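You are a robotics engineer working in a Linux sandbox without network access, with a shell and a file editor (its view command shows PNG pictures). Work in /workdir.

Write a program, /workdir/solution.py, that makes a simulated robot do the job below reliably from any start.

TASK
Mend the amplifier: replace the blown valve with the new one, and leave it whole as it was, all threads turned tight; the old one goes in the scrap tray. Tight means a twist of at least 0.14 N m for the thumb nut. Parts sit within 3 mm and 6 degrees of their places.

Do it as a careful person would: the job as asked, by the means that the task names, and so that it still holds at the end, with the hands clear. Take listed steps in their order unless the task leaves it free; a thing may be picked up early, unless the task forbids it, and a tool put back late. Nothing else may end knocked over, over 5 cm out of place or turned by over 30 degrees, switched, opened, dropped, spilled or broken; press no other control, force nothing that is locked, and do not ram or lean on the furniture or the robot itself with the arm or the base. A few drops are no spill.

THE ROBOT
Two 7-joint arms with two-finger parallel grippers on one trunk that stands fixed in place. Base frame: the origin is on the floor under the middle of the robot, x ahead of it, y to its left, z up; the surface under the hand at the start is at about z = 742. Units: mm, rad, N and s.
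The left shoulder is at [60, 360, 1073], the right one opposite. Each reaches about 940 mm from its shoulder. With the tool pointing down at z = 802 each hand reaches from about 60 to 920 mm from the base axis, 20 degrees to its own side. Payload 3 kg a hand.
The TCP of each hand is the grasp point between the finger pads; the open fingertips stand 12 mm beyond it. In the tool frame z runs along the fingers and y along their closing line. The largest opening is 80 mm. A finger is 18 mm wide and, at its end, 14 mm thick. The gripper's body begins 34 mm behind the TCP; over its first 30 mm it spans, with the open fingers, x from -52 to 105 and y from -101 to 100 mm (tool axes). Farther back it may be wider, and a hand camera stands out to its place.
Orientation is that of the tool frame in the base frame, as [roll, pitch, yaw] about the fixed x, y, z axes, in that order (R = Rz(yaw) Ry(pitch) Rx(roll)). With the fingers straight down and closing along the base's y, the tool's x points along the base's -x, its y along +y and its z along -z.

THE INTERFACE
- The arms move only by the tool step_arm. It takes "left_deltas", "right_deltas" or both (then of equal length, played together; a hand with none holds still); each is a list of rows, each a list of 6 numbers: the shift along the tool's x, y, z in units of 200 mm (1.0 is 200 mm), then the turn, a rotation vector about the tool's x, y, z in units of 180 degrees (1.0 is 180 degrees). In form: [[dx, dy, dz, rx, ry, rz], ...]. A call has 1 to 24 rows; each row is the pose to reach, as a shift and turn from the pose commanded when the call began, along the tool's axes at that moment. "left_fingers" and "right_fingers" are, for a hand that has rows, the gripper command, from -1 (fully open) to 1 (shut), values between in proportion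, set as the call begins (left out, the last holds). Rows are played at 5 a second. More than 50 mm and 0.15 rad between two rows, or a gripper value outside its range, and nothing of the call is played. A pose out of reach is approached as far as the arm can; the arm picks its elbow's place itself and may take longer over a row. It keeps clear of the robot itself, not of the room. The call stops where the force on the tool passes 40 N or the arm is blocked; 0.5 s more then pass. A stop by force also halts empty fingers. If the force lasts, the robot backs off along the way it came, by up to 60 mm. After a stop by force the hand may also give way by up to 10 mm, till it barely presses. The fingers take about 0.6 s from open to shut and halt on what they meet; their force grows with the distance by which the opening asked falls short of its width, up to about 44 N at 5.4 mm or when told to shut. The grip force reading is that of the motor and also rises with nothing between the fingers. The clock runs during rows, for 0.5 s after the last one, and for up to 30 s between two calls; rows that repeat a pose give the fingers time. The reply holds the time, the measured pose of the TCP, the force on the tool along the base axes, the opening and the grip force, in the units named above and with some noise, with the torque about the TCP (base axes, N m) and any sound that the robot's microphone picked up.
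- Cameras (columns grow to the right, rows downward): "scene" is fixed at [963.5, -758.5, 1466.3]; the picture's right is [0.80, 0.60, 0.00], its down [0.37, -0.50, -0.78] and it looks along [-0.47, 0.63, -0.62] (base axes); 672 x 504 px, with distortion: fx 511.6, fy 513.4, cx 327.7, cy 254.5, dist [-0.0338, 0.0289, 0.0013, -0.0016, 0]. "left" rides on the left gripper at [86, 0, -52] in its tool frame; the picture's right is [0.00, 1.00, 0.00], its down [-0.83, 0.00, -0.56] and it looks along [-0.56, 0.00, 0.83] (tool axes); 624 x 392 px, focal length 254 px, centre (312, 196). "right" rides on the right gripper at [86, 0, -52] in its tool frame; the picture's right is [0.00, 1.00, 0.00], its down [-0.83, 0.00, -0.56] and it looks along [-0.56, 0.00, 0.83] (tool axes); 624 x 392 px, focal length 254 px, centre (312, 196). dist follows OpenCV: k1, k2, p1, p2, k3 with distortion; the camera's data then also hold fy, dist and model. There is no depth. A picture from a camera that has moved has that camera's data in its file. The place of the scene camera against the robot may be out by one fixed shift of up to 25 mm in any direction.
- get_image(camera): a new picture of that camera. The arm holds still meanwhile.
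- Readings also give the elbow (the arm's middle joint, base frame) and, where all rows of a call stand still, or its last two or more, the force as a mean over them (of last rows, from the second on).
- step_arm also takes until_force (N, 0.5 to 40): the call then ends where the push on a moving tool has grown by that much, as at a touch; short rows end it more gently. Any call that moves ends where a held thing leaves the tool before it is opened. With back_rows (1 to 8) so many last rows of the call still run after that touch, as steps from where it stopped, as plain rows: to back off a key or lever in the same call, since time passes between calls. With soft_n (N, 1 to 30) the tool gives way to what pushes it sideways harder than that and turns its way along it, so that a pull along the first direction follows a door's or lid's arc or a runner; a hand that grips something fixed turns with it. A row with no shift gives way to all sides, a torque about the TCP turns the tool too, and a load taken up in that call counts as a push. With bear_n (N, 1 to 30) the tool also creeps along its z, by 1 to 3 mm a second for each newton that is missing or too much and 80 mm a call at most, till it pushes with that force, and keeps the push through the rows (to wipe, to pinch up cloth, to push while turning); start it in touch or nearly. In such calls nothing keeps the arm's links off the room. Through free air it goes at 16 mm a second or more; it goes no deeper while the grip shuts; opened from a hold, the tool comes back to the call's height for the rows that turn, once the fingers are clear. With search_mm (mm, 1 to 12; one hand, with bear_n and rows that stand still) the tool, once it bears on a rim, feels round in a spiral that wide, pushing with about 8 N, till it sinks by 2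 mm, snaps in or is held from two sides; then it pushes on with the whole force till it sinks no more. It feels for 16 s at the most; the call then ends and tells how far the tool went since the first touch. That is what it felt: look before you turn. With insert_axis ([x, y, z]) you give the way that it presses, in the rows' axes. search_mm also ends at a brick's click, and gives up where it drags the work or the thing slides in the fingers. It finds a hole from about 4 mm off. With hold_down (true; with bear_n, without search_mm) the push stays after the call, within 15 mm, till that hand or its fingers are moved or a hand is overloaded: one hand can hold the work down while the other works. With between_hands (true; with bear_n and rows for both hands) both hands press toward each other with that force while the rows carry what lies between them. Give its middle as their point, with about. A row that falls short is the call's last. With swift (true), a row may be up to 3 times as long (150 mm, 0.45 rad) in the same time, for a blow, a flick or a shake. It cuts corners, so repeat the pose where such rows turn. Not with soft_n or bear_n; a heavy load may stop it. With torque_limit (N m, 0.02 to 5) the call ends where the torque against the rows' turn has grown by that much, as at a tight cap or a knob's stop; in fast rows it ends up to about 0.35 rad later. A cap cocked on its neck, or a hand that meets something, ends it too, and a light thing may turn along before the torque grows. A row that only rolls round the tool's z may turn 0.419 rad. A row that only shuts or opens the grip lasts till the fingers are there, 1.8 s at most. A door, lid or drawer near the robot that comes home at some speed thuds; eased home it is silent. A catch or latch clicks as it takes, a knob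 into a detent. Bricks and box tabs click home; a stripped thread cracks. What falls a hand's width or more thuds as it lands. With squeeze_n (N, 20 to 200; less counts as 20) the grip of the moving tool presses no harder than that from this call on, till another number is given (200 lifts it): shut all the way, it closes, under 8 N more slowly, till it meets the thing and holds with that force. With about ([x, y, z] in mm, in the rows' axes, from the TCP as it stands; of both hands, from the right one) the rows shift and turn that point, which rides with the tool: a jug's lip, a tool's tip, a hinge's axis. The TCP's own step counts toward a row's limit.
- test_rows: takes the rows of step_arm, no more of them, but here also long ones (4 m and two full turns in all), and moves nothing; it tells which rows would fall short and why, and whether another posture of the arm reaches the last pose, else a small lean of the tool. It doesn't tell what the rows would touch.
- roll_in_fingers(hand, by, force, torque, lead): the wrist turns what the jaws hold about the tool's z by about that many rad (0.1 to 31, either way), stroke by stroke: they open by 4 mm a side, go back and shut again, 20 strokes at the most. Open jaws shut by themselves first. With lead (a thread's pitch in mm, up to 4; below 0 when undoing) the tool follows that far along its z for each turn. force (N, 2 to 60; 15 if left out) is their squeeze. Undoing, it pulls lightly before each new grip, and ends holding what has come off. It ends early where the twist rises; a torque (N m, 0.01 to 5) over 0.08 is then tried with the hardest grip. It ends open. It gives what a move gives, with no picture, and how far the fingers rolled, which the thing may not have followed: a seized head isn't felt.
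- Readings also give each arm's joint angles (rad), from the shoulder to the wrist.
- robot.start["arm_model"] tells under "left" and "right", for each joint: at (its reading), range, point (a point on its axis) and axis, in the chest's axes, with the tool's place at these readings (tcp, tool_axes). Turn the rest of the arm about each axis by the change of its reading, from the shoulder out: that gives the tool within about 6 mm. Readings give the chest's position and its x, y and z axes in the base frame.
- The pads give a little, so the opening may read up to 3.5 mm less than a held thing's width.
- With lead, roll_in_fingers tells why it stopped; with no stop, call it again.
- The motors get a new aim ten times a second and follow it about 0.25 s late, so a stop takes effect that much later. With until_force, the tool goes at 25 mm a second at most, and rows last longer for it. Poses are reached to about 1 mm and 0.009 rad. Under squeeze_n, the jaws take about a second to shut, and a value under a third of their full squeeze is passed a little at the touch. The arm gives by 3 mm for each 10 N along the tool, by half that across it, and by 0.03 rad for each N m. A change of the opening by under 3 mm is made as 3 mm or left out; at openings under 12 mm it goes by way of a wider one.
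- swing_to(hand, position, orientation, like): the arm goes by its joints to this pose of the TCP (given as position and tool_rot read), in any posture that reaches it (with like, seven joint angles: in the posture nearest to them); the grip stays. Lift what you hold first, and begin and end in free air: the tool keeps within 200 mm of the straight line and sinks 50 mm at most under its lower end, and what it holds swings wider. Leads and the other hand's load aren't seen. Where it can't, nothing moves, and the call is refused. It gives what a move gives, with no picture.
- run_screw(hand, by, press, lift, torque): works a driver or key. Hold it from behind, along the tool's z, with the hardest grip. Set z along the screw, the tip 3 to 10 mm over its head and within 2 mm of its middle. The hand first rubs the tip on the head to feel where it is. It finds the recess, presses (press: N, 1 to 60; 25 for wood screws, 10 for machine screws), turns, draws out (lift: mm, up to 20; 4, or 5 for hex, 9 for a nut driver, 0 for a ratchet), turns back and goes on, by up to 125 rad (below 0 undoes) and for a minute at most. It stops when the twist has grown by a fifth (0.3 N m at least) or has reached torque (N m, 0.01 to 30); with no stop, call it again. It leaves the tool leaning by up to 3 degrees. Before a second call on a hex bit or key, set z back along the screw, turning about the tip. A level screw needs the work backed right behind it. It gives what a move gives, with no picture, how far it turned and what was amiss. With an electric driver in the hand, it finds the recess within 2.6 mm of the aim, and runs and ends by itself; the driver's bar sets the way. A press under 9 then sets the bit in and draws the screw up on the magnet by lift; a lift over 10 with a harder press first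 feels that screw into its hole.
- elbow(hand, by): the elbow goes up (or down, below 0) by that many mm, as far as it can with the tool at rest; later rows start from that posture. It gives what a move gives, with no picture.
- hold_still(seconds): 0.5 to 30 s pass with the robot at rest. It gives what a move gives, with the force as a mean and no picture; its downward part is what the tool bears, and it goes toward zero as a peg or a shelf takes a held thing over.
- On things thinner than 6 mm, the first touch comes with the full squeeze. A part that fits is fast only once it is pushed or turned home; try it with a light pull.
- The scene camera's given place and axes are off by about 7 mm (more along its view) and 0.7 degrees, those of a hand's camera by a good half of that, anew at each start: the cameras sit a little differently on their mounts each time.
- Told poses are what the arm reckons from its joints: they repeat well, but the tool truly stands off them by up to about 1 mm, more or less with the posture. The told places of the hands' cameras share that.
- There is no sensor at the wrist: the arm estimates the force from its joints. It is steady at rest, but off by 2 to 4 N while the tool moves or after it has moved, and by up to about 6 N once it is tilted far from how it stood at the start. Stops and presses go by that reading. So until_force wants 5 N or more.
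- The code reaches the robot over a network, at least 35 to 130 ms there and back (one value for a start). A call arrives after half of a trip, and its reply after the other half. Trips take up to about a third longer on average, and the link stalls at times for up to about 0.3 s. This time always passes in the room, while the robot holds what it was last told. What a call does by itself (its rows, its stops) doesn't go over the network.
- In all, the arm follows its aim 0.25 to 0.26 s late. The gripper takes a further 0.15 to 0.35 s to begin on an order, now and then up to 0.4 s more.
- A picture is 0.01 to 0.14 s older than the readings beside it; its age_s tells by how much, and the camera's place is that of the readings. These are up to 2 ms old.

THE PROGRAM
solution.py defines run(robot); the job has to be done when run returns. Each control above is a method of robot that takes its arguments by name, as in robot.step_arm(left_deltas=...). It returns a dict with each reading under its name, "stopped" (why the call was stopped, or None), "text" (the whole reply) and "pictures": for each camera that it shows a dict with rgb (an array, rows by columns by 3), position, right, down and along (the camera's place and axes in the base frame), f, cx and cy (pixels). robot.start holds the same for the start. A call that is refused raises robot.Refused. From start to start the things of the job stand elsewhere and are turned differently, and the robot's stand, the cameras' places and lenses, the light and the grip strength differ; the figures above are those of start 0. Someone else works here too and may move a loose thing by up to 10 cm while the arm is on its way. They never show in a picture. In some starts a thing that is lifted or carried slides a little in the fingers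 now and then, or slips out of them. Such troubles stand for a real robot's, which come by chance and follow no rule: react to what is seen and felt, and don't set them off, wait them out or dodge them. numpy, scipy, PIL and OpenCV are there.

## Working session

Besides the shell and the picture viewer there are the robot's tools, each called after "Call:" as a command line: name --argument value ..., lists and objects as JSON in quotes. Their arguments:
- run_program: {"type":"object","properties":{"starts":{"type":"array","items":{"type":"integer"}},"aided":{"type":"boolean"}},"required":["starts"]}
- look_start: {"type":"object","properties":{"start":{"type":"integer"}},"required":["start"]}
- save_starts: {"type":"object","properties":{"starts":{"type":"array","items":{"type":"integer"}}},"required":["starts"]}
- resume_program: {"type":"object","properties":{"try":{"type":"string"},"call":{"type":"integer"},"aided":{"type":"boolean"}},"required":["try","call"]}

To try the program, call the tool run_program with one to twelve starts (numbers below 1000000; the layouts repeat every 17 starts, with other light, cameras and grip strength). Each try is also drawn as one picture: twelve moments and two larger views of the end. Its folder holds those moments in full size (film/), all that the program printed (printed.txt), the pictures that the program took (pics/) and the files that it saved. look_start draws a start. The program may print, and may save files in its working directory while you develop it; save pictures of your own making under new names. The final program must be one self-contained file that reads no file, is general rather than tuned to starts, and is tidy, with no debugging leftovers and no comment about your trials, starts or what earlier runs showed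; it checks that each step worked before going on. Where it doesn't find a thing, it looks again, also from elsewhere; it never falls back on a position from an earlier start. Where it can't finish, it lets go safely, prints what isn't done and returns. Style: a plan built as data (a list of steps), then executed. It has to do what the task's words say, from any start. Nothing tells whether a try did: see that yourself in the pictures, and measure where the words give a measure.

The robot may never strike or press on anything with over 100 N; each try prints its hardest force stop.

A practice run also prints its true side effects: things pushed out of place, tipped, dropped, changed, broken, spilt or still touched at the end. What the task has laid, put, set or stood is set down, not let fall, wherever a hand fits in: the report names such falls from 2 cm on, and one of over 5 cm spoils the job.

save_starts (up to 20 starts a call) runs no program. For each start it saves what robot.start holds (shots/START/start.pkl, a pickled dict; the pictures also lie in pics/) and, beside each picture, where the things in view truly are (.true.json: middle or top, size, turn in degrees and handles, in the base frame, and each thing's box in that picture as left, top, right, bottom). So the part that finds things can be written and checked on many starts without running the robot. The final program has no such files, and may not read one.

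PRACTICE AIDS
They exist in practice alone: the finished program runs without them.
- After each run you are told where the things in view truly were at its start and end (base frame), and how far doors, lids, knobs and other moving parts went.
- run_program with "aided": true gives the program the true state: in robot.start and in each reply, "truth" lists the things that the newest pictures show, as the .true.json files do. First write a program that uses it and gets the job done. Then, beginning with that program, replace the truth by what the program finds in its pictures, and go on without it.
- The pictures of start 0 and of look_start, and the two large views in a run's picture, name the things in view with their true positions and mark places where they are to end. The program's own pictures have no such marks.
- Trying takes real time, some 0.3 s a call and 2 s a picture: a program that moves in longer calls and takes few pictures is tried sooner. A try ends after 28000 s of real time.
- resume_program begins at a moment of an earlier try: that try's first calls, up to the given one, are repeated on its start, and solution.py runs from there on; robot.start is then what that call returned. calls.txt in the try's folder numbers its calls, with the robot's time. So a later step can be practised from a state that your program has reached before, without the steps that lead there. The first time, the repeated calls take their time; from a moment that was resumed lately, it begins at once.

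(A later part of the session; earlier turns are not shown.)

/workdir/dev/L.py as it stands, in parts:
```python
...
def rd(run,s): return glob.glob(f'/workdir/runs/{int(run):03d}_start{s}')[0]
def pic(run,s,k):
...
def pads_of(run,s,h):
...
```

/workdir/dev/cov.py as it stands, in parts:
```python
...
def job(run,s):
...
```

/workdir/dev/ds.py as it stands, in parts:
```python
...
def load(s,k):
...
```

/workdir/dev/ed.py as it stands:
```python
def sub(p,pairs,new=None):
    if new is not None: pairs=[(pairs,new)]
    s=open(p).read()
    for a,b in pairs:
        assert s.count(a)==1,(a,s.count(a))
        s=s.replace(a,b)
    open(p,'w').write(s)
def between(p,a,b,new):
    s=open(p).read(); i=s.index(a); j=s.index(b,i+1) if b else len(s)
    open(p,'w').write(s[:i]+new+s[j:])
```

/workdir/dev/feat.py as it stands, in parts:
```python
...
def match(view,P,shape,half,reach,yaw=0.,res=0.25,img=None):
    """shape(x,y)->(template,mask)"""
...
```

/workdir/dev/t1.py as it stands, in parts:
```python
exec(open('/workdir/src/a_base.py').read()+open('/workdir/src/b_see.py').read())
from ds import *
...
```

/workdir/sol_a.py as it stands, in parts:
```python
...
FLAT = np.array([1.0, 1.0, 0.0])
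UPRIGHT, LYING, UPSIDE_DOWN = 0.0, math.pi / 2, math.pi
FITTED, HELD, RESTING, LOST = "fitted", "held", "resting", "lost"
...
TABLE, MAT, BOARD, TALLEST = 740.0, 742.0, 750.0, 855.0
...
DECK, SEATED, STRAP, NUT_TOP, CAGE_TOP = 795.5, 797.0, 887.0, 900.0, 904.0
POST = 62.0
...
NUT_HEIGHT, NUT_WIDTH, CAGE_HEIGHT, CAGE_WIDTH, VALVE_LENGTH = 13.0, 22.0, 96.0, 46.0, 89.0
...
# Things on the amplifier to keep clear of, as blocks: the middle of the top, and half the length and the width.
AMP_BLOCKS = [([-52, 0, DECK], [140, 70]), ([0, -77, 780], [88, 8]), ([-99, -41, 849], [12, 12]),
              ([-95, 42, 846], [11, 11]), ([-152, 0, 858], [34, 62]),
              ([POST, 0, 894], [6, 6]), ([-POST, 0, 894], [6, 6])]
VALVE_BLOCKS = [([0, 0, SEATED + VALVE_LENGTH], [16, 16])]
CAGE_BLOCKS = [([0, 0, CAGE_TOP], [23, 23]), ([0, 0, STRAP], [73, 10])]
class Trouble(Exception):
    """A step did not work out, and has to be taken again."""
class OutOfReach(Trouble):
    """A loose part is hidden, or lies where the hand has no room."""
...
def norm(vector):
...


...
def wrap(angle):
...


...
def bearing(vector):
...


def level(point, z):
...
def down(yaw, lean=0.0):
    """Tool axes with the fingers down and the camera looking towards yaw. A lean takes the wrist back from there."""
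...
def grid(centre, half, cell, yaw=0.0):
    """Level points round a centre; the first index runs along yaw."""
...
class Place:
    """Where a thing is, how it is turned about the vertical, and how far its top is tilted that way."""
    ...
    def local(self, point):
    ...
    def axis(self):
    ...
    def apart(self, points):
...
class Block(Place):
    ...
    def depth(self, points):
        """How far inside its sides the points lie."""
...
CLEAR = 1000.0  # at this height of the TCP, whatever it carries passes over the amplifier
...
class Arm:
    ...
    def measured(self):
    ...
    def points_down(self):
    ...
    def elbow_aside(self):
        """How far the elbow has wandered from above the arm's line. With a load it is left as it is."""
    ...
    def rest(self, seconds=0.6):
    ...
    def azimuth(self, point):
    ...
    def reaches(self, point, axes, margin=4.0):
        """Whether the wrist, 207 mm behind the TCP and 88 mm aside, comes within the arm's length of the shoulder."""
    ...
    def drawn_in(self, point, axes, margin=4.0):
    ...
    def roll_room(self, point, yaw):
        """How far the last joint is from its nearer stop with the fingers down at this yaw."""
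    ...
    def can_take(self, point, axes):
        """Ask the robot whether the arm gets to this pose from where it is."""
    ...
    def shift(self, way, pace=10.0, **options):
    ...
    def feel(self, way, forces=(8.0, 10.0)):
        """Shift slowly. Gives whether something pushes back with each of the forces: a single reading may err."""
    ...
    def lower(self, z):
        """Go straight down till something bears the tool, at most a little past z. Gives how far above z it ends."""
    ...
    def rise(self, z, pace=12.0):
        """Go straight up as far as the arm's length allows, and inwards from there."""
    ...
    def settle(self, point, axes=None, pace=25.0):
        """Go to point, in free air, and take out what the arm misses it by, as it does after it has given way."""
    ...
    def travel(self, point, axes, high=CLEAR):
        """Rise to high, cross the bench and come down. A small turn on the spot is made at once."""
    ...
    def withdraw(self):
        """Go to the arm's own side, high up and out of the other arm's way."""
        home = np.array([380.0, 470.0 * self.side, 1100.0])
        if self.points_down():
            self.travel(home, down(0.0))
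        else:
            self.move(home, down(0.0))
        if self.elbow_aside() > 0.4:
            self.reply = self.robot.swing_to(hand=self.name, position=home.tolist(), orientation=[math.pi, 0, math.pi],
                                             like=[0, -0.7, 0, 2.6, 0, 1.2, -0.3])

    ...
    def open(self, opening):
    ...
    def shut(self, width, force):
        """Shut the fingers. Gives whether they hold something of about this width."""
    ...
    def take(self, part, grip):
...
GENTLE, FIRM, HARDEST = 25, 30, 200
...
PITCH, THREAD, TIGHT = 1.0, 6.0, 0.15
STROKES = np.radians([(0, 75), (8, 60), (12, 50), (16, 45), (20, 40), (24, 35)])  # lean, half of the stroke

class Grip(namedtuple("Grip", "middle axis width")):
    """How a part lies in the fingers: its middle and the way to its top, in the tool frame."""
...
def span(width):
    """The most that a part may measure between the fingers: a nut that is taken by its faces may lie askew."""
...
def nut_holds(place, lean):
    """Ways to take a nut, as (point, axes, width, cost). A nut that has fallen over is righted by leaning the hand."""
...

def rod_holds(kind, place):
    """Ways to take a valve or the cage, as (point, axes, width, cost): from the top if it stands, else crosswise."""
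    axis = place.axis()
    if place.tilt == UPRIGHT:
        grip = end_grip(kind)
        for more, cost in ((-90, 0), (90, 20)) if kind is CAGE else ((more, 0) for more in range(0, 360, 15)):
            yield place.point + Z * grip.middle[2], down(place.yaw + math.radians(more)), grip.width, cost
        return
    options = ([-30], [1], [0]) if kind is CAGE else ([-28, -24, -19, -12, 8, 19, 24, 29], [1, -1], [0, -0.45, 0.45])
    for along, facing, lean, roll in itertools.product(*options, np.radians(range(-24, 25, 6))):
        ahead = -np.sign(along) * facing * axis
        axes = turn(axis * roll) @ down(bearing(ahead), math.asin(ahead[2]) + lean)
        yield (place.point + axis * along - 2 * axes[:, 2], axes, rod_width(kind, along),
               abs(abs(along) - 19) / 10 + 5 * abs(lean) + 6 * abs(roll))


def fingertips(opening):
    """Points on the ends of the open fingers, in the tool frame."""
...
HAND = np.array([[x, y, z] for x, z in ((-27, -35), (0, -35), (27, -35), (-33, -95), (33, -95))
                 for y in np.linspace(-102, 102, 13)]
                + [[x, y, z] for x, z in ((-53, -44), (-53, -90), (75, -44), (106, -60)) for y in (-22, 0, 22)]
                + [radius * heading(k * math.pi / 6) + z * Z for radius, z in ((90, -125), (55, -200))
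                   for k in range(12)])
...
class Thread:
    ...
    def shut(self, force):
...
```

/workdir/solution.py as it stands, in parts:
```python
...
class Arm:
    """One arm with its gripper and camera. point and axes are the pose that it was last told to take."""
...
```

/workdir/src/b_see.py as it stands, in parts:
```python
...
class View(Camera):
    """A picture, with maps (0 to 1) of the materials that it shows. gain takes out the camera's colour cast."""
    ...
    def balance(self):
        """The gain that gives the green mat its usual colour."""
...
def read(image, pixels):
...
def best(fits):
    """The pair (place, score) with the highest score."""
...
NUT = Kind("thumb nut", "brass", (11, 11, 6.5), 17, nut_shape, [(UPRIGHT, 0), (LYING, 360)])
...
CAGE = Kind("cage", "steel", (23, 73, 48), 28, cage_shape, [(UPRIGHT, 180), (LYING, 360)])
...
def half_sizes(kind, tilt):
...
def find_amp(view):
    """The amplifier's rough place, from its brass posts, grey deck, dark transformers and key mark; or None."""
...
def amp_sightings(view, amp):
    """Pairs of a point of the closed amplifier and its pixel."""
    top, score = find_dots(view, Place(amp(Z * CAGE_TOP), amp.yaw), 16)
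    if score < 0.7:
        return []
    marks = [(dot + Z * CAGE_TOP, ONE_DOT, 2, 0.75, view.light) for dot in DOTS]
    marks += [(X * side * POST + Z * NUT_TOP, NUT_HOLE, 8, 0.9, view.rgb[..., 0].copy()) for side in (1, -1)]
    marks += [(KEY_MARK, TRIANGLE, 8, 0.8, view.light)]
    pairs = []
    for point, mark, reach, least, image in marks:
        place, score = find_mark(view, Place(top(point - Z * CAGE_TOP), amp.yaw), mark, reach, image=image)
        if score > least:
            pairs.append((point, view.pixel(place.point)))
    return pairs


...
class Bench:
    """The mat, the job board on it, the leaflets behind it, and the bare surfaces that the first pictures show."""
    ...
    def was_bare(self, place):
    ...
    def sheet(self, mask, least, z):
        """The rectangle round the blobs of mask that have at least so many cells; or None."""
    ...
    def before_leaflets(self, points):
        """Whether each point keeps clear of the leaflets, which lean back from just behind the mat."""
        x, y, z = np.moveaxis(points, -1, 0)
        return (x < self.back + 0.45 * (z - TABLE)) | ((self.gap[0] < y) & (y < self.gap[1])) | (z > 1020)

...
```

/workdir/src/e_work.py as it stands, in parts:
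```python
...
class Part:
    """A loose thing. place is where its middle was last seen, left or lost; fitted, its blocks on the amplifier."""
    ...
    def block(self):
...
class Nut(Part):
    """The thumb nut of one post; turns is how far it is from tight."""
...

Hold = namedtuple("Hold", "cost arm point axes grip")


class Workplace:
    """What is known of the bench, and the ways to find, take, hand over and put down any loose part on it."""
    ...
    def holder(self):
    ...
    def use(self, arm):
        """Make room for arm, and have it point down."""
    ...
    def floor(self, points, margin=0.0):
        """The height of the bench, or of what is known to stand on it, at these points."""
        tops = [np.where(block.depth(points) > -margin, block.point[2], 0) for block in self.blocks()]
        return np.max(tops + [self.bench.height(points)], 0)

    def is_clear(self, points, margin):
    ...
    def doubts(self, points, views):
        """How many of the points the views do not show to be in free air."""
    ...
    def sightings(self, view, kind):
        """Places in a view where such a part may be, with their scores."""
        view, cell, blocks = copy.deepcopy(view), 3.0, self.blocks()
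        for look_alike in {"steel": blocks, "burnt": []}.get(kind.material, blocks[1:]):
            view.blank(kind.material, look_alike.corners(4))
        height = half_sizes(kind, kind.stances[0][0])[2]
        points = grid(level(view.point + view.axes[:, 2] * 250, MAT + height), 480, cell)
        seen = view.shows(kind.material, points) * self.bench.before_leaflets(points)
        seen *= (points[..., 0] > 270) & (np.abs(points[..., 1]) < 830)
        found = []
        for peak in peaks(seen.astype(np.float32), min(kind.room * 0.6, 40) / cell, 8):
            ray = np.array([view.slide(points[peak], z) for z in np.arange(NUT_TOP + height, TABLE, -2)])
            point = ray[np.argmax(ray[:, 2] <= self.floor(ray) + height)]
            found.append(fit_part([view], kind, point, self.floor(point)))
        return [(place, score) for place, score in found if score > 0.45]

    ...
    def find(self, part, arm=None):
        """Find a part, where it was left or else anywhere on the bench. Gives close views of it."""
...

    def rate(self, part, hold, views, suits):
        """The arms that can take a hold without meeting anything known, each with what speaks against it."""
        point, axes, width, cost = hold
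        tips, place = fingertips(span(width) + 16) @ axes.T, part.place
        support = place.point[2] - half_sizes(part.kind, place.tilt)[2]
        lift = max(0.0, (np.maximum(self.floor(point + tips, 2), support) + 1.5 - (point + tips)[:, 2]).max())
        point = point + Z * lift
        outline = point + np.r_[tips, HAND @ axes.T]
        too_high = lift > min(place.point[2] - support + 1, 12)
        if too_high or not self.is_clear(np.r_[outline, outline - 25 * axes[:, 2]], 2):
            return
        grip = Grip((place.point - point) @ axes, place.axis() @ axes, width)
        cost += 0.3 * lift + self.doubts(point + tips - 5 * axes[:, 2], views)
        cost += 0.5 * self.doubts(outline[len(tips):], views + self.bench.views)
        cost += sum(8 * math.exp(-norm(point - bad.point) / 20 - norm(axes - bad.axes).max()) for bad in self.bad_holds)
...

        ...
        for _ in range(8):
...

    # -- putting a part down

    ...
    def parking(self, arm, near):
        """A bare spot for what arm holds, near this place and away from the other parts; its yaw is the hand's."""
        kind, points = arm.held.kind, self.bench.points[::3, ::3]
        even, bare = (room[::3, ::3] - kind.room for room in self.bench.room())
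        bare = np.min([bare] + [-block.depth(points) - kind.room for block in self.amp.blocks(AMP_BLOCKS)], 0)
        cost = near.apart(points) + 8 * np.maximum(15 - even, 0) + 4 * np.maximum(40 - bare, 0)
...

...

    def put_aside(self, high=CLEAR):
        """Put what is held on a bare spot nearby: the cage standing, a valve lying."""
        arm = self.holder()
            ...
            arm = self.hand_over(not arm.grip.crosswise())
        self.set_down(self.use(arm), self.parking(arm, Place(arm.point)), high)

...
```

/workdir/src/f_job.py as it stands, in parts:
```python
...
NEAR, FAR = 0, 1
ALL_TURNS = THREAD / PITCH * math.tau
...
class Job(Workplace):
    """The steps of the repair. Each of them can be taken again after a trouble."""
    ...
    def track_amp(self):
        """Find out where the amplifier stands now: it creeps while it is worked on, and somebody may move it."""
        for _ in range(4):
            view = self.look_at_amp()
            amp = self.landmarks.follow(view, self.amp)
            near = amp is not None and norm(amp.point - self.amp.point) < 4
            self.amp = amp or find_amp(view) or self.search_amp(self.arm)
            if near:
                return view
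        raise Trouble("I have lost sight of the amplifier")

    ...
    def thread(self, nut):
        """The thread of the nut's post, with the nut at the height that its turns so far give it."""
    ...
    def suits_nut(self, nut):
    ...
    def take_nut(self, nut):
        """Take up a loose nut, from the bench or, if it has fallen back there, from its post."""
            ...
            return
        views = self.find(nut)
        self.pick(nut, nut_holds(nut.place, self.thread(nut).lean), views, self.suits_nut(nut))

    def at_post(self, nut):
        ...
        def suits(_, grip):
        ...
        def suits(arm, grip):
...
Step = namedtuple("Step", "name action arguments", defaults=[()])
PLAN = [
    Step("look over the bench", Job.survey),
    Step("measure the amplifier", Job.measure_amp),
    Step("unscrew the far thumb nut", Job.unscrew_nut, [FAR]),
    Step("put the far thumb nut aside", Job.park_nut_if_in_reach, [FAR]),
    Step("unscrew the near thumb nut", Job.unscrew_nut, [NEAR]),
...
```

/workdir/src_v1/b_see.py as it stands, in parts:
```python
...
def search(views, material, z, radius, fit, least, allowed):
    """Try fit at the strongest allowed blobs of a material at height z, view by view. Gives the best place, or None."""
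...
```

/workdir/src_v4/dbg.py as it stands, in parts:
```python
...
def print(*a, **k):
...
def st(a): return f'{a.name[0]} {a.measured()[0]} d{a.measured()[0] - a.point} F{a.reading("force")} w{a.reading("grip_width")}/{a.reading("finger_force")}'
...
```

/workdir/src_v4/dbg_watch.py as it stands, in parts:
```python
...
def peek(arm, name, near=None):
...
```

```bash
cd /workdir && cp -r src src_v5 && cd dev && python - <<'EOF'
from ed import *
sub('/workdir/src/a_base.py',[
('''AMP_BLOCKS = [([-52, 0, DECK], [140, 70]), ([0, -77, 780], [88, 8]), ([-99, -41, 849], [12, 12]),
              ([-95, 42, 846], [11, 11]), ([-152, 0, 858], [34, 62]),
              ([POST, 0, 894], [6, 6]), ([-POST, 0, 894], [6, 6])]
''','''AMP_BLOCKS = [([-52, 0, DECK], [140, 70]), ([-99, -41, 849], [12, 12]), ([-95, 42, 846], [11, 11]),
              ([-152, 0, 858], [34, 62]), ([POST, 0, 894], [6, 6]), ([-POST, 0, 894], [6, 6])]
CONTROLS = [([60, -73, 774], [6, 4]), ([9, -77, 780], [11, 8]), ([-36, -77, 780], [11, 8]), ([-81, -73, 774], [7, 3])]
''')])
sub('/workdir/src/b_see.py','(x < self.back + 0.45 * (z - TABLE))','(x < self.back + 10 + 0.4 * (z - TABLE))')
sub('/workdir/src/d_grips.py',[
('''STROKES = np.radians''','''DRAG = 35.0  # how far a thumb nut is drawn out of a corner
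STROKES = np.radians'''),
('''def rod_holds(kind, place):''','''def nut_presses(place, way):
    """Ways to set the shut fingers on a nut so that they keep to one side of it, as (point, axes, cost)."""
    top = place(Z * half_sizes(NUT, place.tilt)[2])
    for more, lean, edge in itertools.product(range(0, 360, 90), np.radians([-40, -20, 0, 20]), (-4, 0, 4)):
        axes = down(bearing(way) + math.radians(more), lean)
        tips = fingertips(0) @ axes.T
        sole = tips[tips[:, 2] < tips[:, 2].min() + 1]
        yield top - sole.mean(0) + way * (edge + np.ptp(sole @ way) / 2), axes, edge / 2 + 3 * abs(lean)


def rod_holds(kind, place):''')])
p='/workdir/src/e_work.py'
sub(p,[
('''Hold = namedtuple("Hold", "cost arm point axes grip")
''','''# A way to get at a part: with a grip, or with the shut fingers, to draw it by a shift.
Hold = namedtuple("Hold", "cost arm point axes grip shift")
DRAG_COST = 22.0
'''),
('''        """The height of the bench, or of what is known to stand on it, at these points."""
        tops = [np.where(block.depth(points) > -margin, block.point[2], 0) for block in self.blocks()]
''','''        """The height of the bench, or of what stands on it. With a margin, the overhanging controls count too."""
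        blocks = self.blocks() + self.amp.blocks(CONTROLS if margin else [])
        tops = [np.where(block.depth(points) > -margin, block.point[2], 0) for block in blocks]
'''),
('''        view, cell, blocks = copy.deepcopy(view), 3.0, self.blocks()
        for look_alike in {"steel": blocks, "burnt": []}.get(kind.material, blocks[1:]):
''','''        view, cell, blocks, controls = copy.deepcopy(view), 3.0, self.blocks(), self.amp.blocks(CONTROLS)
        look_alikes = {"steel": blocks + controls, "brass": blocks[1:], "burnt": []}
        for look_alike in look_alikes.get(kind.material, blocks[1:] + controls):
'''),
('''        if score < 0.7:
            return None
        if kind is CAGE''','''        if score < (0.8 if kind is NUT and not self.bench.was_bare(place) else 0.7):
            return None
        if kind is CAGE'''),
('''for block in self.amp.blocks(AMP_BLOCKS)], 0)''','''for block in amplifier], 0)'''),
('''        kind, points = arm.held.kind, self.bench.points[::3, ::3]
''','''        kind, points, amplifier = arm.held.kind, self.bench.points[::3, ::3], self.amp.blocks(AMP_BLOCKS + CONTROLS)
'''),
('''    def put_aside(self, high=CLEAR):
        """Put what is held on a bare spot nearby: the cage standing, a valve lying."""''','''    def put_aside(self, high=CLEAR, nearer=0.0):
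        """Put what is held on a bare spot nearby, or so much nearer to the robot: the cage standing, a valve lying."""'''),
('''self.parking(arm, Place(arm.point)), high)''','''self.parking(arm, Place(arm.point - X * nearer)), high)'''),
])
between(p,'    def rate(self, part','    # -- putting a part down','''    def arms_for(self, point, axes, tips, views):
        """The arms that can take a pose without meeting anything known, each with what speaks against it."""
        outline = point + np.r_[tips, HAND @ axes.T]
        if not self.is_clear(np.r_[outline, outline - 25 * axes[:, 2]], 2):
            return
        cost = 0.5 * self.doubts(outline[len(tips):], views + self.bench.views)
        cost += sum(8 * math.exp(-norm(point - bad.point) / 20 - norm(axes - bad.axes).max()) for bad in self.bad_holds)
        for arm in (self.left, self.right):
            yaw = bearing(axes[:, 1]) - math.pi / 2
            if arm.reaches(point, axes) and arm.roll_room(point, yaw) > 0.1:
                yield arm, cost + norm(point - arm.shoulder) / 400 + 0.3 * abs(wrap(yaw - arm.azimuth(point)))

    def grips(self, part, holds, views, suits):
        """The holds for which the fingers have room beside the part, if need be a little higher up."""
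        place = part.place
        support = place.point[2] - half_sizes(part.kind, place.tilt)[2]
        failed = sum(bad.grip is not None and place.apart(bad.point) < 15 for bad in self.bad_holds)
        for point, axes, width, cost in holds:
            tips = fingertips(span(width) + 16) @ axes.T
            lift = max(0.0, (np.maximum(self.floor(point + tips, 2), support) + 1.5 - (point + tips)[:, 2]).max())
            if lift > min(place.point[2] - support + 1, 12):
                continue
            point = point + Z * lift
            grip = Grip((place.point - point) @ axes, place.axis() @ axes, width)
            for arm, more in self.arms_for(point, axes, tips, views):
                more += 0.3 * lift + self.doubts(point + tips - 5 * axes[:, 2], views) + 8 * (not suits(arm, grip))
                yield Hold(cost + more + 10 * failed, arm, point, axes, grip, None)

    def drags(self, place, views):
        """The ways to draw a nut from its place towards open, level ground."""
        support = place.point[2] - half_sizes(NUT, place.tilt)[2]
        for way in map(heading, np.radians(range(0, 360, 15))):
            ground = grid(level(place.point + DRAG * way, support + 5), 20, 5.0, bearing(way))
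            step = self.floor(ground, 2) - support
            if np.any(step < -12):
                continue
            crowded = np.sum((step > 1) | ~self.bench.before_leaflets(ground)) + self.doubts(ground, views)
            for point, axes, cost in nut_presses(place, way):
                tips = fingertips(0) @ axes.T
                beside = (point + tips)[place.apart(point + tips) > NUT_WIDTH / 2]
                for arm, more in self.arms_for(point, axes, tips, views):
                    more += crowded / 4 + (self.doubts(beside + 5 * Z, views) if len(beside) else 0)
                    if self.is_clear(point + DRAG * way + np.r_[tips, HAND @ axes.T], 2):
                        yield Hold(DRAG_COST + cost + more, arm, point, axes, None, DRAG * way)

    def pick(self, part, holds, views, suits):
        """Take the part up by the hold that suits best. A nut that lies badly for that is drawn aside instead."""
        rated = list(self.grips(part, holds, views, suits))
        if part.kind is NUT and all(hold.cost > DRAG_COST for hold in rated):
            rated += self.drags(part.place, views)
        rated.sort(key=lambda hold: hold.cost)
        hold = next((hold for hold in rated[:40] if self.use(hold.arm).can_take(hold.point, hold.axes)), None)
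        if hold is None:
            raise OutOfReach(f"the hand has no room beside the {part.kind.name}")
        self.bad_holds.append(hold)
        if hold.grip:
            self.grasp(hold.arm, part, hold.point, hold.axes, hold.grip)
            self.bad_holds.pop()
        else:
            self.drag(hold.arm, part, hold.point, hold.axes, hold.shift)
        hold.arm.rise(hold.point[2] + 30, 6.0)

    def approach(self, arm, part, point, axes):
        """Come down by feel, at last along the fingers."""
        near = point - 25 * axes[:, 2]
        arm.travel(arm.drawn_in(level(near, max(near[2] + 20, TALLEST + 20)), axes, 1.0), axes)
        if not arm.feel(near - arm.point):
            arm.settle(near)
            arm.feel(25 * axes[:, 2])
        if norm(arm.measured()[0] - point) > 5:
            raise Trouble(f"the fingers met something on their way to the {part.kind.name}")

    def grasp(self, arm, part, point, axes, grip):
        arm.open(span(grip.width) + 16)
        self.approach(arm, part, point, axes)
        arm.take(part, grip)

    def drag(self, arm, part, point, axes, shift):
        arm.shut(0, GENTLE)
        self.approach(arm, part, point + 6 * Z, axes)
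        arm.lower(point[2])
        arm.feel(level(point + shift, arm.measured()[0][2] - 1.5) - arm.point, [15.0])
        part.state, part.place = RESTING, Place(part.place.point + shift)

    def fetch(self, part, take_up, suits):
        """Get the part into a grip that suits. Where it lies badly for that, move it to a spot with more room first."""
        for tried in range(8):
            if not self.holder():
                take_up()
            if suits(self.holder(), self.holder().grip):
                return
            self.put_aside(nearer=60.0 if tried else 0.0)
        raise Trouble(f"I cannot get a good grip on the {part.kind.name}")

''')
sub('/workdir/src/f_job.py','''        views = self.find(nut)
        self.pick(nut, nut_holds(nut.place, self.thread(nut).lean), views, self.suits_nut(nut))
''','''        for _ in range(4):
            views = self.find(nut)
            self.pick(nut, nut_holds(nut.place, self.thread(nut).lean), views, self.suits_nut(nut))
            if self.holder():
                return
        raise OutOfReach("I cannot draw the thumb nut into the open")
''')
sub('/workdir/src/c_arm.py','''        if self.points_down():
            self.travel(home, down(0.0))
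''','''        if self.points_down():
            if self.elbow_aside() > 1.0:
                self.reply = self.robot.elbow(hand=self.name, by=300)
            self.travel(home, down(0.0))
''')
EOF
cat > n1.py <<'EOF'
from cov import *
import time
cases=[(1,[700.2,-25.9,746.5],UPSIDE_DOWN,(113,114,115)),(4,[722.6,-59.7,746.5],UPRIGHT,(57,58,59)),(6,[682.4,130.5,746.5],UPRIGHT,(78,79,80)),(7,[699.5,-89,746.5],UPSIDE_DOWN,(41,42,43)),(2,[667,43,746.5],UPRIGHT,(66,67,68)),(9,[626.6,25.7,746.5],UPRIGHT,(31,32,33))]
for s,p,t,ks in cases:
    J=job(39,s); del J.doubts; part=Part(NUT); part.place=Place(p,0,t)
    views=[]
    for k in ks:
        q,o=pic(39,s,k); h=list(o['pictures'])[0]; g=J.bench.views[-1 if h=='left' else 1]; views.append(View(q,pads_of(39,s,h).fix,g.rgb.mean((0,1))/g.data['rgb'].mean((0,1))))
    print(s,'local',J.amp.local(p), 'amp yaw',math.degrees(J.amp.yaw))
    t0=time.time(); g=sorted(J.grips(part,nut_holds(part.place,0.0),views,lambda *a:True),key=lambda h:h.cost); t1=time.time()
    d=sorted(J.drags(part.place,views),key=lambda h:h.cost); t2=time.time()
    print('  grips',len(g),f'{t1-t0:.1f}s drags',len(d),f'{t2-t1:.1f}s')
    for h in g[:2]+d[:2]: print(f'    {h.cost:.1f}',h.arm.name,h.point-p,round(math.degrees(bearing(h.axes[:,1]))-90),h.axes[:,2],h.shift)
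EOF
python n1.py
```

```text
1 local [ 120.52 -101.33  746.5 ] amp yaw -78.00000000000001
  grips 0 0.3s drags 32 0.7s
    27.8 left [-3.38  9.45 21.48] -165 [ 0.62  0.17 -0.77] [-9.06 33.81  0.  ]
    27.9 right [-3.38  9.45 21.48] -165 [ 0.62  0.17 -0.77] [-9.06 33.81  0.  ]
4 local [ 157.25 -108.37  746.5 ] amp yaw -79.5
  grips 0 0.5s drags 0 0.6s
6 local [ 17.59 -93.71 746.5 ] amp yaw -82.5
  grips 14 0.3s drags 12 0.7s
    30.0 left [-3.03 -2.04 14.58] -160 [ 0.43  0.29 -0.85] None
    30.4 right [-3.03 -2.04 14.58] -160 [ 0.43  0.29 -0.85] None
    28.3 left [ -4.41 -13.31  21.48] -195 [ 0.62 -0.17 -0.77] [ -9.06 -33.81   0.  ]
    28.4 right [ -4.41 -13.31  21.48] -195 [ 0.62 -0.17 -0.77] [ -9.06 -33.81   0.  ]
7 local [-46.37 -92.93 746.5 ] amp yaw -106.5
  grips 0 0.2s drags 12 0.7s
    26.5 right [ 0.58 14.65 20.85] 15 [ 0.33  0.09 -0.94] [-9.06 33.81  0.  ]
    26.9 left [ 0.58 14.65 20.85] 15 [ 0.33  0.09 -0.94] [-9.06 33.81  0.  ]
2 local [-10.89 -85.09 746.5 ] amp yaw -124.49999999999999
  grips 0 0.2s drags 0 0.7s
9 local [-157.88 -140.58  746.5 ] amp yaw -79.00000000000001
  grips 264 0.9s drags 537 1.7s
    5.4 left [-1.28  1.28  8.92] -45 [ 0.18 -0.18 -0.97] None
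    5.9 right [-1.28  1.28  8.92] -45 [ 0.18 -0.18 -0.97] None
    23.0 right [ 6.79 -8.53 20.85] 15 [ 0.33  0.09 -0.94] [  9.06 -33.81   0.  ]
    23.1 left [ 6.79 -8.53 20.85] 15 [ 0.33  0.09 -0.94] [  9.06 -33.81   0.  ]
```

```bash
cd /workdir/dev && python - <<'EOF'
from L import *
import json
ims=[]
d=rd(39,6)
fs=[f for f in sorted(glob.glob(d+'/film/*.png'))]
print(len(fs),Image.open(fs[0]).size)
for f in fs[1:12:2]:
    ims.append(np.array(Image.open(f).convert('RGB')))
sheet(ims,3,scale=0.8*672/ims[0].shape[1])
EOF
```

```text
12 (640, 400)
```

View /workdir/v/a.png

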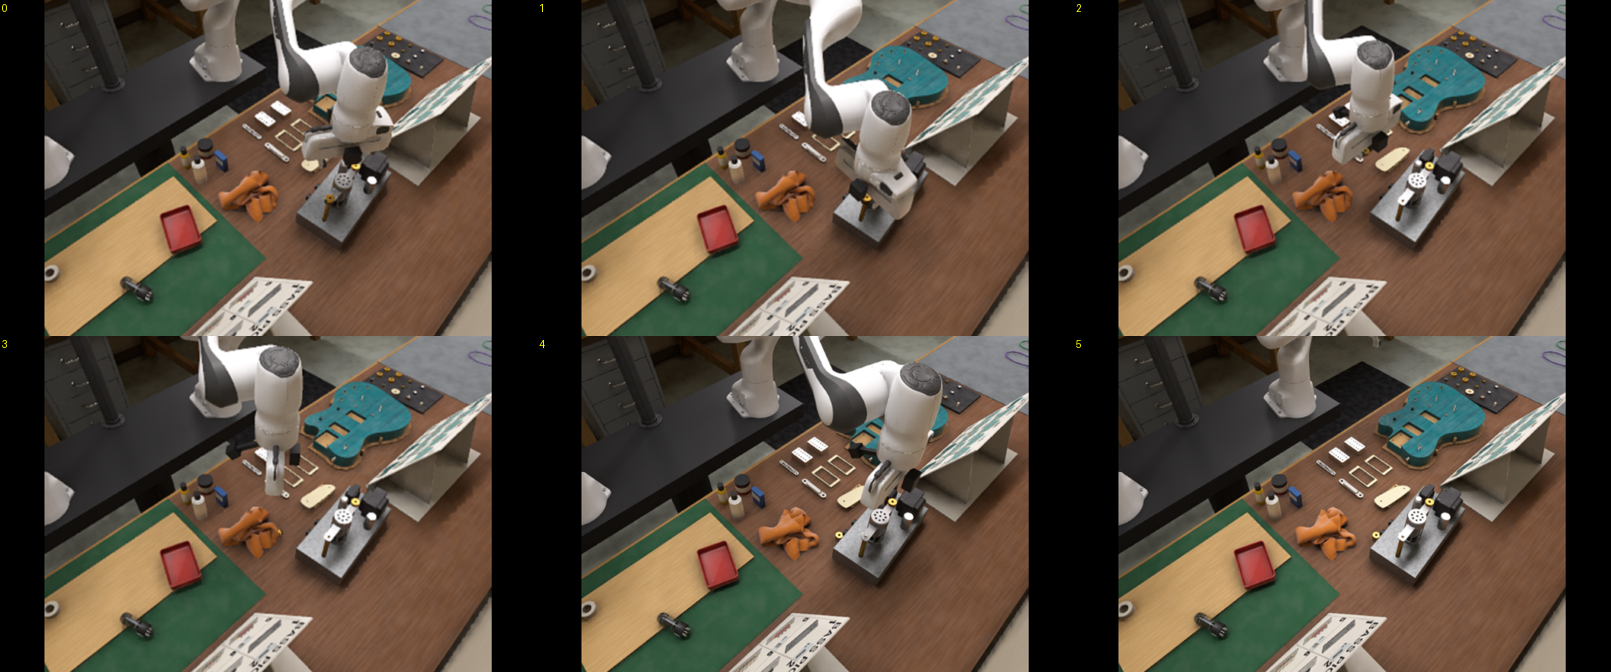

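```bash
cd /workdir/dev && python - <<'EOF'
from L import *
import json
ims=[]
for run,s in ((39,6),(39,14),(39,7)):
    d=rd(run,s)
    fs=sorted(glob.glob(d+'/pics/*scene*.png'))
    for f in fs[:2]:
        j=json.load(open(f[:-4]+'.json'))
        im=np.array(Image.open(f).convert('RGB'))
        ims.append(im[:260,120:560])
sheet(ims,3,scale=1.25)
EOF
```

```text
(no output)
```

View /workdir/v/a.png

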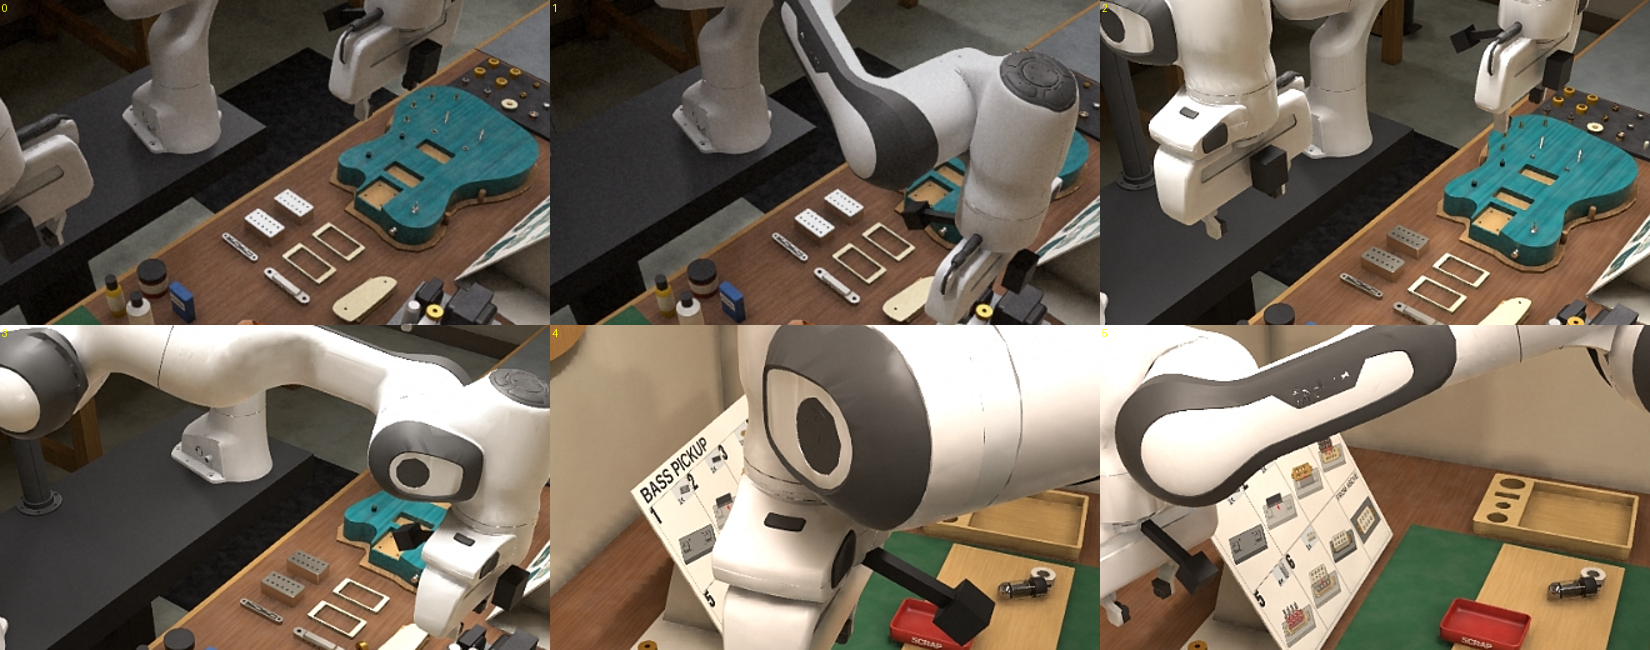

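```bash
cd /workdir/dev && python - <<'EOF'
from ed import *
between('/workdir/src/d_grips.py','def nut_presses(place, way):','def rod_holds','''def nut_presses(place, way):
    """Ways to set the shut fingers on a nut so that they keep to one side of it, as (point, axes, cost)."""
    for more, lean, edge in itertools.product(range(0, 360, 90), (-40, -20, -10, 0, 10, 20), (-4, 0, 4, 7)):
        axes = down(bearing(way) + math.radians(more), math.radians(lean))
        tips = fingertips(0) @ axes.T
        point = place.point - tips.mean(0) * FLAT + way * (edge + np.ptp(tips @ way) / 2)
        over = tips[place.apart(point + tips) < NUT_WIDTH / 2]
        yield point + Z * (half_sizes(NUT, place.tilt)[2] - over[:, 2].min()), axes, edge / 2 + abs(lean) / 10


''')
EOF
python n1.py
```

```text
1 local [ 120.52 -101.33  746.5 ] amp yaw -78.00000000000001
  grips 0 0.3s drags 144 1.7s
    25.6 right [-2.08 10.   19.88] 0 [ 0.17 -0.   -0.98] [ 0. 35.  0.]
    25.7 left [-2.08 10.   19.88] 0 [ 0.17 -0.   -0.98] [ 0. 35.  0.]
4 local [ 157.25 -108.37  746.5 ] amp yaw -79.5
  grips 0 0.6s drags 0 1.3s
6 local [ 17.59 -93.71 746.5 ] amp yaw -82.5
  grips 14 0.3s drags 266 1.7s
    30.0 left [-3.03 -2.04 14.58] -160 [ 0.43  0.29 -0.85] None
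    30.4 right [-3.03 -2.04 14.58] -160 [ 0.43  0.29 -0.85] None
    23.9 left [-6.95  0.   18.32] 0 [ 0.17 -0.   -0.98] [-35.   0.   0.]
    24.0 left [-6.71 -1.8  18.32] 15 [ 0.17  0.04 -0.98] [-33.81  -9.06   0.  ]
7 local [-46.37 -92.93 746.5 ] amp yaw -106.5
  grips 0 0.2s drags 152 1.5s
    25.5 right [-10.95   0.    18.32] 0 [ 0.17 -0.   -0.98] [-35.   0.   0.]
    25.6 right [-6.71  1.8  18.32] -15 [ 0.17 -0.04 -0.98] [-33.81   9.06   0.  ]
2 local [-10.89 -85.09 746.5 ] amp yaw -124.49999999999999
  grips 0 0.2s drags 24 1.3s
    29.9 left [-17.34   4.65  16.75] -15 [ 0.17 -0.04 -0.98] [-33.81   9.06   0.  ]
    30.2 right [-17.34   4.65  16.75] -15 [ 0.17 -0.04 -0.98] [-33.81   9.06   0.  ]
9 local [-157.88 -140.58  746.5 ] amp yaw -79.00000000000001
  grips 264 0.8s drags 1059 3.2s
    5.4 left [-1.28  1.28  8.92] -45 [ 0.18 -0.18 -0.97] None
    5.9 right [-1.28  1.28  8.92] -45 [ 0.18 -0.18 -0.97] None
    22.9 left [-4.6  -9.12 19.88] -15 [ 0.17 -0.04 -0.98] [ -9.06 -33.81   0.  ]
    23.0 right [  0.58 -10.2   19.88] 15 [ 0.17  0.04 -0.98] [  9.06 -33.81   0.  ]
```

```bash
cd /workdir && for s in 1 2 4 6 7 9 10 14; do echo -n "$s: "; grep -A1 THROWN runs/039_start$s/log.txt | tail -1 | cut -c1-60; done; sed -n 205,222p runs/039_start10/calls.txt | cut -c1-150; sed -n 255,264p runs/039_start10/calls.txt | cut -c1-150; cat mk.sh
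```

```text
1: 12 regain (call 824, pic 88, t 1323.6) q2 0.15 0.291
2: 14 regain (call 506, pic 64, t 825.3) q2 -0.223 0.152
4: 6 regain (call 176, pic 16, t 323.9) q2 0.073 -0.204
6: 10 regain (call 425, pic 53, t 701.4) q2 -0.164 -0.243
7: 6 regain (call 157, pic 16, t 266.3) q2 -0.361 0.276
9: 6 regain (call 166, pic 16, t 267.9) q2 -0.237 0.141
10: 8 regain (call 217, pic 25, t 329.0) q2 0.253 -0.14
14: 8 regain (call 325, pic 45, t 536.6) q2 -0.066 0.34
205 310.3 s step_arm
206 312.2 s step_arm
207 314.2 s step_arm
208 316.6 s step_arm
209 317.3 s step_arm
210 318.5 s step_arm
211 320.8 s step_arm
212 324.4 s hold_still
213 325.3 s step_arm
214 327.9 s step_arm
215 329.0 s hold_still
216 329.1 s get_image
217 329.1 s get_image
218 330.3 s hold_still
219 330.3 s get_image
220 332.5 s step_arm
221 333.6 s hold_still
222 333.7 s get_image
255 388.5 s step_arm
256 393.4 s step_arm
257 395.6 s step_arm
258 399.9 s step_arm
259 401.1 s step_arm
260 402.8 s step_arm
261 404.6 s step_arm
262 408.6 s step_arm
263 409.8 s step_arm
264 410.9 s hold_still
#!/bin/bash
# usage: mk.sh [dbg]
cd /workdir
python - "$@" <<'PY'
import sys,glob
s='\n\n'.join(open(f).read().rstrip('\n')+'\n' for f in sorted(glob.glob('src/[a-z]_*.py')))
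if len(sys.argv)>1:
    d=open('src/dbg.py').read().replace("exec(open('/workdir/src/dbg_watch.py').read()) if False else None\n#WATCH",open('src/dbg_watch.py').read())
    s+=d
    for f in sys.argv[2:]: s+='\n'+open(f).read()
open('solution.py','w').write(s)
compile(s,'solution.py','exec')
PY
```

```bash
cd /workdir && cat > dev/h2.py <<'EOF'
# harness: resume a throwing try right after a throw, and regain the nut
import glob, json, os
from PIL import Image
def old_try(clock):
    for f in sorted(glob.glob('/workdir/runs/*_start*/log.txt'), reverse=True):
        if not os.path.exists(os.path.dirname(f) + '/m005.pkl'): continue
        lines = open(f).read().split('\n')
        for a, b in zip(lines, lines[1:]):
            m = re.search(r', t ([\d.]+)\)', b)
            if a.startswith('THROWN') and m and abs(float(m.group(1)) - clock) < 0.25:
                return os.path.dirname(f), np.array([float(x) for x in re.search(r'\[([^\]]*)\]', a).group(1).split()])
def old_pic(d, k):
    o = pickle.load(open(f'{d}/m{k:03d}.pkl', 'rb')); (c, p), = o['pictures'].items()
    fs = sorted((f for f in glob.glob(d + '/pics/*.png') if not os.path.basename(f).startswith('000_')), key=lambda f: int(os.path.basename(f).split('_')[0]))
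    p['rgb'] = np.array(Image.open(fs[k - 1]).convert('RGB')); return c, p
_run2 = run
def run(robot):
    global OLD, FROM
    now = robot.hold_still(seconds=0.5)
    OLD, FROM = old_try(now['clock'] - 0.55) or old_try(now['clock'] - 0.8) or old_try(robot.start.get('clock', 0))
    start = pickle.load(open(OLD + '/start.pkl', 'rb')); start['pictures'] = {}
    for h in ('left', 'right'):
        j = {k: (np.array(v) if isinstance(v, list) else v) for k, v in json.load(open(f'{OLD}/pics/000_{h}.json')).items()}
        start['pictures'][h] = dict(j, rgb=np.array(Image.open(f'{OLD}/pics/000_{h}.png').convert('RGB')))
    class R:
        def __getattr__(s, n): return getattr(robot, n)
    r = R(); r.start = start
    _run2(r)
def rebuild(job):
    views = []
    for arm in (job.left, job.right):
        arm.rest(); arm.point, arm.axes = arm.measured()
    for k in range(1, 6):
        c, p = old_pic(OLD, k); arm = getattr(job, c)
        arm.gain = arm.gain * View(p, arm.fix, arm.gain).balance(); views.append(View(p, arm.fix, arm.gain))
    job.amp = find_amp(views[-1]); job.bench = Bench(views, job.amp.blocks(AMP_BLOCKS)[0])
    ends = [job.amp(X * side * POST) for side in (1, -1)]
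    job.arm = min((job.left, job.right), key=lambda arm: max(norm((end - arm.shoulder) * FLAT) for end in ends))
    job.nuts = [Nut(p) for p in sorted((X * POST, -X * POST), key=lambda post: norm(job.amp(post) - job.arm.shoulder))]
    job.parts = [job.cage, job.tray, job.old, job.new, *job.nuts]
    nut = job.nuts[FAR]; nut.state, nut.place, nut.turns = LOST, Place(FROM), ALL_TURNS
    print('resumed', OLD, FROM)
def regain(job):
    nut = job.nuts[FAR]
    job.fetch(nut, lambda: job.take_nut(nut), job.suits_nut(nut))
    print('REGAINED')
PLAN[:] = [Step('rebuild', rebuild), Step('measure', Job.measure_amp), Step('regain', regain), Step('clear', Job.clear_hands)]
ATTEMPTS = 4
EOF
cat >> src/dbg_watch.py <<'EOF'
_drag = Workplace.drag
def drag(j, arm, part, point, axes, shift):
    print(f'    [{SPY.calls}] drag {arm.name} at {point} yaw {math.degrees(bearing(axes[:, 1])) - 90:.0f} z-axis {np.round(axes[:, 2] * 100)} shift {shift} cost {j.bad_holds[-1].cost:.1f}')
    _drag(j, arm, part, point, axes, shift)
    print('      dragged', st(arm), peek(arm, 'thumb nut', point))
Workplace.drag = drag
EOF
./mk.sh dbg dev/h2.py && echo ok
```

```text
ok
```

Call:
resume_program --try "039_start7" --call 157 --aided true

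```text
start 7: the program crashed; ended at 268 s after 1 calls; force stops 0; side effects: none; picture: runs/040_start7/film.png
truly, at the start (base frame, mm): valve amplifier middle [786.0, -107.0, 817.0], turned -107.0 degrees; valve cage middle [778.0, -159.0, 856.0], turned -107.0 degrees; new valve middle [373.0, -698.0, 765.0], turned 114.0 degrees; thumb nut middle [796.0, -99.0, 893.0], turned -107.0 degrees; thumb nut middle [760.0, -218.0, 893.0], turned -107.0 degrees; blown valve middle [778.0, -159.0, 842.0], turned -107.0 degrees; scrap tray top [485.0, -553.0, 754.0], turned 176.0 degrees; tailpiece middle [457.0, -45.0, 747.0], turned -90.0 degrees; finger guard middle [566.0, 29.0, 755.0], turned -90.0 degrees; pickup ring middle [447.0, 21.0, 744.0], turned -90.0 degrees; guard rest middle [567.0, 30.0, 747.0], turned -90.0 degrees; pickup ring middle [447.0, 97.0, 744.0], turned -90.0 degrees; covered pickup middle [335.0, 21.0, 753.0], turned -90.0 degrees; bridge middle [335.0, -40.0, 746.0], turned -90.0 degrees; pick tin middle [378.0, -205.0, 770.0], turned -90.0 degrees; orange duster middle [520.0, -218.0, 762.0], its own corners [[569.0, -186.0, 741.0], [595.0, -258.0, 743.0], [475.0, -188.0, 771.0], [455.0, -145.0, 741.0]], 20% lying open
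truly, at the end (base frame, mm): valve amplifier middle [786.0, -107.0, 817.0], turned -107.0 degrees; valve cage middle [778.0, -159.0, 856.0], turned -107.0 degrees; new valve middle [373.0, -698.0, 765.0], turned 114.0 degrees; thumb nut middle [700.0, -89.0, 746.0], turned 92.0 degrees; thumb nut middle [760.0, -218.0, 893.0], turned -107.0 degrees; blown valve middle [778.0, -159.0, 842.0], turned -107.0 degrees; scrap tray top [485.0, -553.0, 754.0], turned 176.0 degrees; orange duster middle [520.0, -218.0, 762.0], its own corners [[569.0, -186.0, 741.0], [595.0, -258.0, 743.0], [475.0, -188.0, 771.0], [455.0, -145.0, 741.0]], 20% lying open; finger guard middle [566.0, 29.0, 755.0], turned -90.0 degrees; guard rest middle [567.0, 30.0, 747.0], turned -90.0 degrees; tailpiece middle [457.0, -45.0, 747.0], turned -90.0 degrees
Traceback (most recent call last):
  File "solution.py", line 2065, in run
    OLD, FROM = old_try(now['clock'] - 0.55) or old_try(now['clock'] - 0.8) or old_try(robot.start.get('clock', 0))
    ^^^^^^^^^
TypeError: cannot unpack non-iterable NoneType object
```

```bash
cd /workdir && cat > dev/h2.py <<'EOF'
# harness: resume a throwing try right after a throw, and regain the nut (DATA is put before this by mk2.py)
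_run2 = run
def run(robot):
    global OLD, FROM, fit_pads
    now = robot.hold_still(seconds=0.5)
    OLD = min(DATA, key=lambda d: abs(d['clock'] + 0.6 - now['clock'])); FROM = OLD['from']
    fixes = iter(OLD['fix']); fit_pads = lambda mount: next(fixes)
    Arm.in_tool_frame = lambda *a: None
    class R:
        def __getattr__(s, n): return getattr(robot, n)
    r = R(); r.start = dict(OLD['start'], pictures=dict(left=None, right=None))
    _run2(r)
def rebuild(job):
    views = []
    for arm in (job.left, job.right):
        arm.rest(); arm.point, arm.axes = arm.measured()
    for c, p in OLD['pics']:
        arm = getattr(job, c); p = dict(p, rgb=cv2.imdecode(p['rgb'], 1))
        arm.gain = arm.gain * View(p, arm.fix, arm.gain).balance(); views.append(View(p, arm.fix, arm.gain))
    job.amp = find_amp(views[-1]); job.bench = Bench(views, job.amp.blocks(AMP_BLOCKS)[0])
    ends = [job.amp(X * side * POST) for side in (1, -1)]
    job.arm = min((job.left, job.right), key=lambda arm: max(norm((end - arm.shoulder) * FLAT) for end in ends))
    job.nuts = [Nut(p) for p in sorted((X * POST, -X * POST), key=lambda post: norm(job.amp(post) - job.arm.shoulder))]
    job.parts = [job.cage, job.tray, job.old, job.new, *job.nuts]
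    nut = job.nuts[FAR]; nut.state, nut.place, nut.turns = LOST, Place(FROM), ALL_TURNS
    print('resumed', OLD['name'], FROM)
def regain(job):
    nut = job.nuts[FAR]
    job.fetch(nut, lambda: job.take_nut(nut), job.suits_nut(nut))
    print('REGAINED')
PLAN[:] = [Step('rebuild', rebuild), Step('measure', Job.measure_amp), Step('regain', regain), Step('clear', Job.clear_hands)]
ATTEMPTS = 4
EOF
cat > dev/mk2.py <<'EOF'
# mk2.py run:start[:n-th throw, from 1] ... : build the resume harness; prints the calls to resume at
from L import *
import base64,subprocess
D=[]
for a in sys.argv[1:]:
    run,s,*n=[int(x) for x in a.split(':')]; d=rd(run,s); lines=open(d+'/log.txt').read().split('\n')
    k=[i for i,l in enumerate(lines) if l.startswith('THROWN')][n[0]-1 if n else -1]
    nxt=next(l for l in lines[k:] if re.match(r'\d+ ',l))
    pics=[]
    for i in range(1,6):
        p,o=pic(run,s,i); pics.append((list(o['pictures'])[0],dict(p,rgb=cv2.imencode('.jpg',p['rgb'],[cv2.IMWRITE_JPEG_QUALITY,97,cv2.IMWRITE_JPEG_SAMPLING_FACTOR,cv2.IMWRITE_JPEG_SAMPLING_FACTOR_444])[1])))
    st=pickle.load(open(d+'/start.pkl','rb')); st.pop('truth',None)
    D.append(dict(name=a,clock=float(re.search(r', t ([\d.]+)\)',nxt).group(1)),start=st,fix=[pads_of(run,s,h).fix for h in ('left','right')],pics=pics,**{'from':np.array([float(x) for x in re.search(r'\[([^\]]*)\]',lines[k]).group(1).split()])}))
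    print(os.path.basename(d),nxt[:60])
open('/tmp/h.py','w').write(f'DATA = pickle.loads(base64.b64decode("{base64.b64encode(pickle.dumps(D)).decode()}"))\n'+open('/workdir/dev/h2.py').read())
subprocess.run(['/workdir/mk.sh','dbg','/tmp/h.py'])
EOF
cd dev && python mk2.py 39:7 && ls -la ../solution.py
```

```text
039_start7 6 regain (call 157, pic 16, t 266.3) q2 -0.361 0.276
-rw-r--r-- 1 agent agent 1048588 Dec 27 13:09 ../solution.py
```

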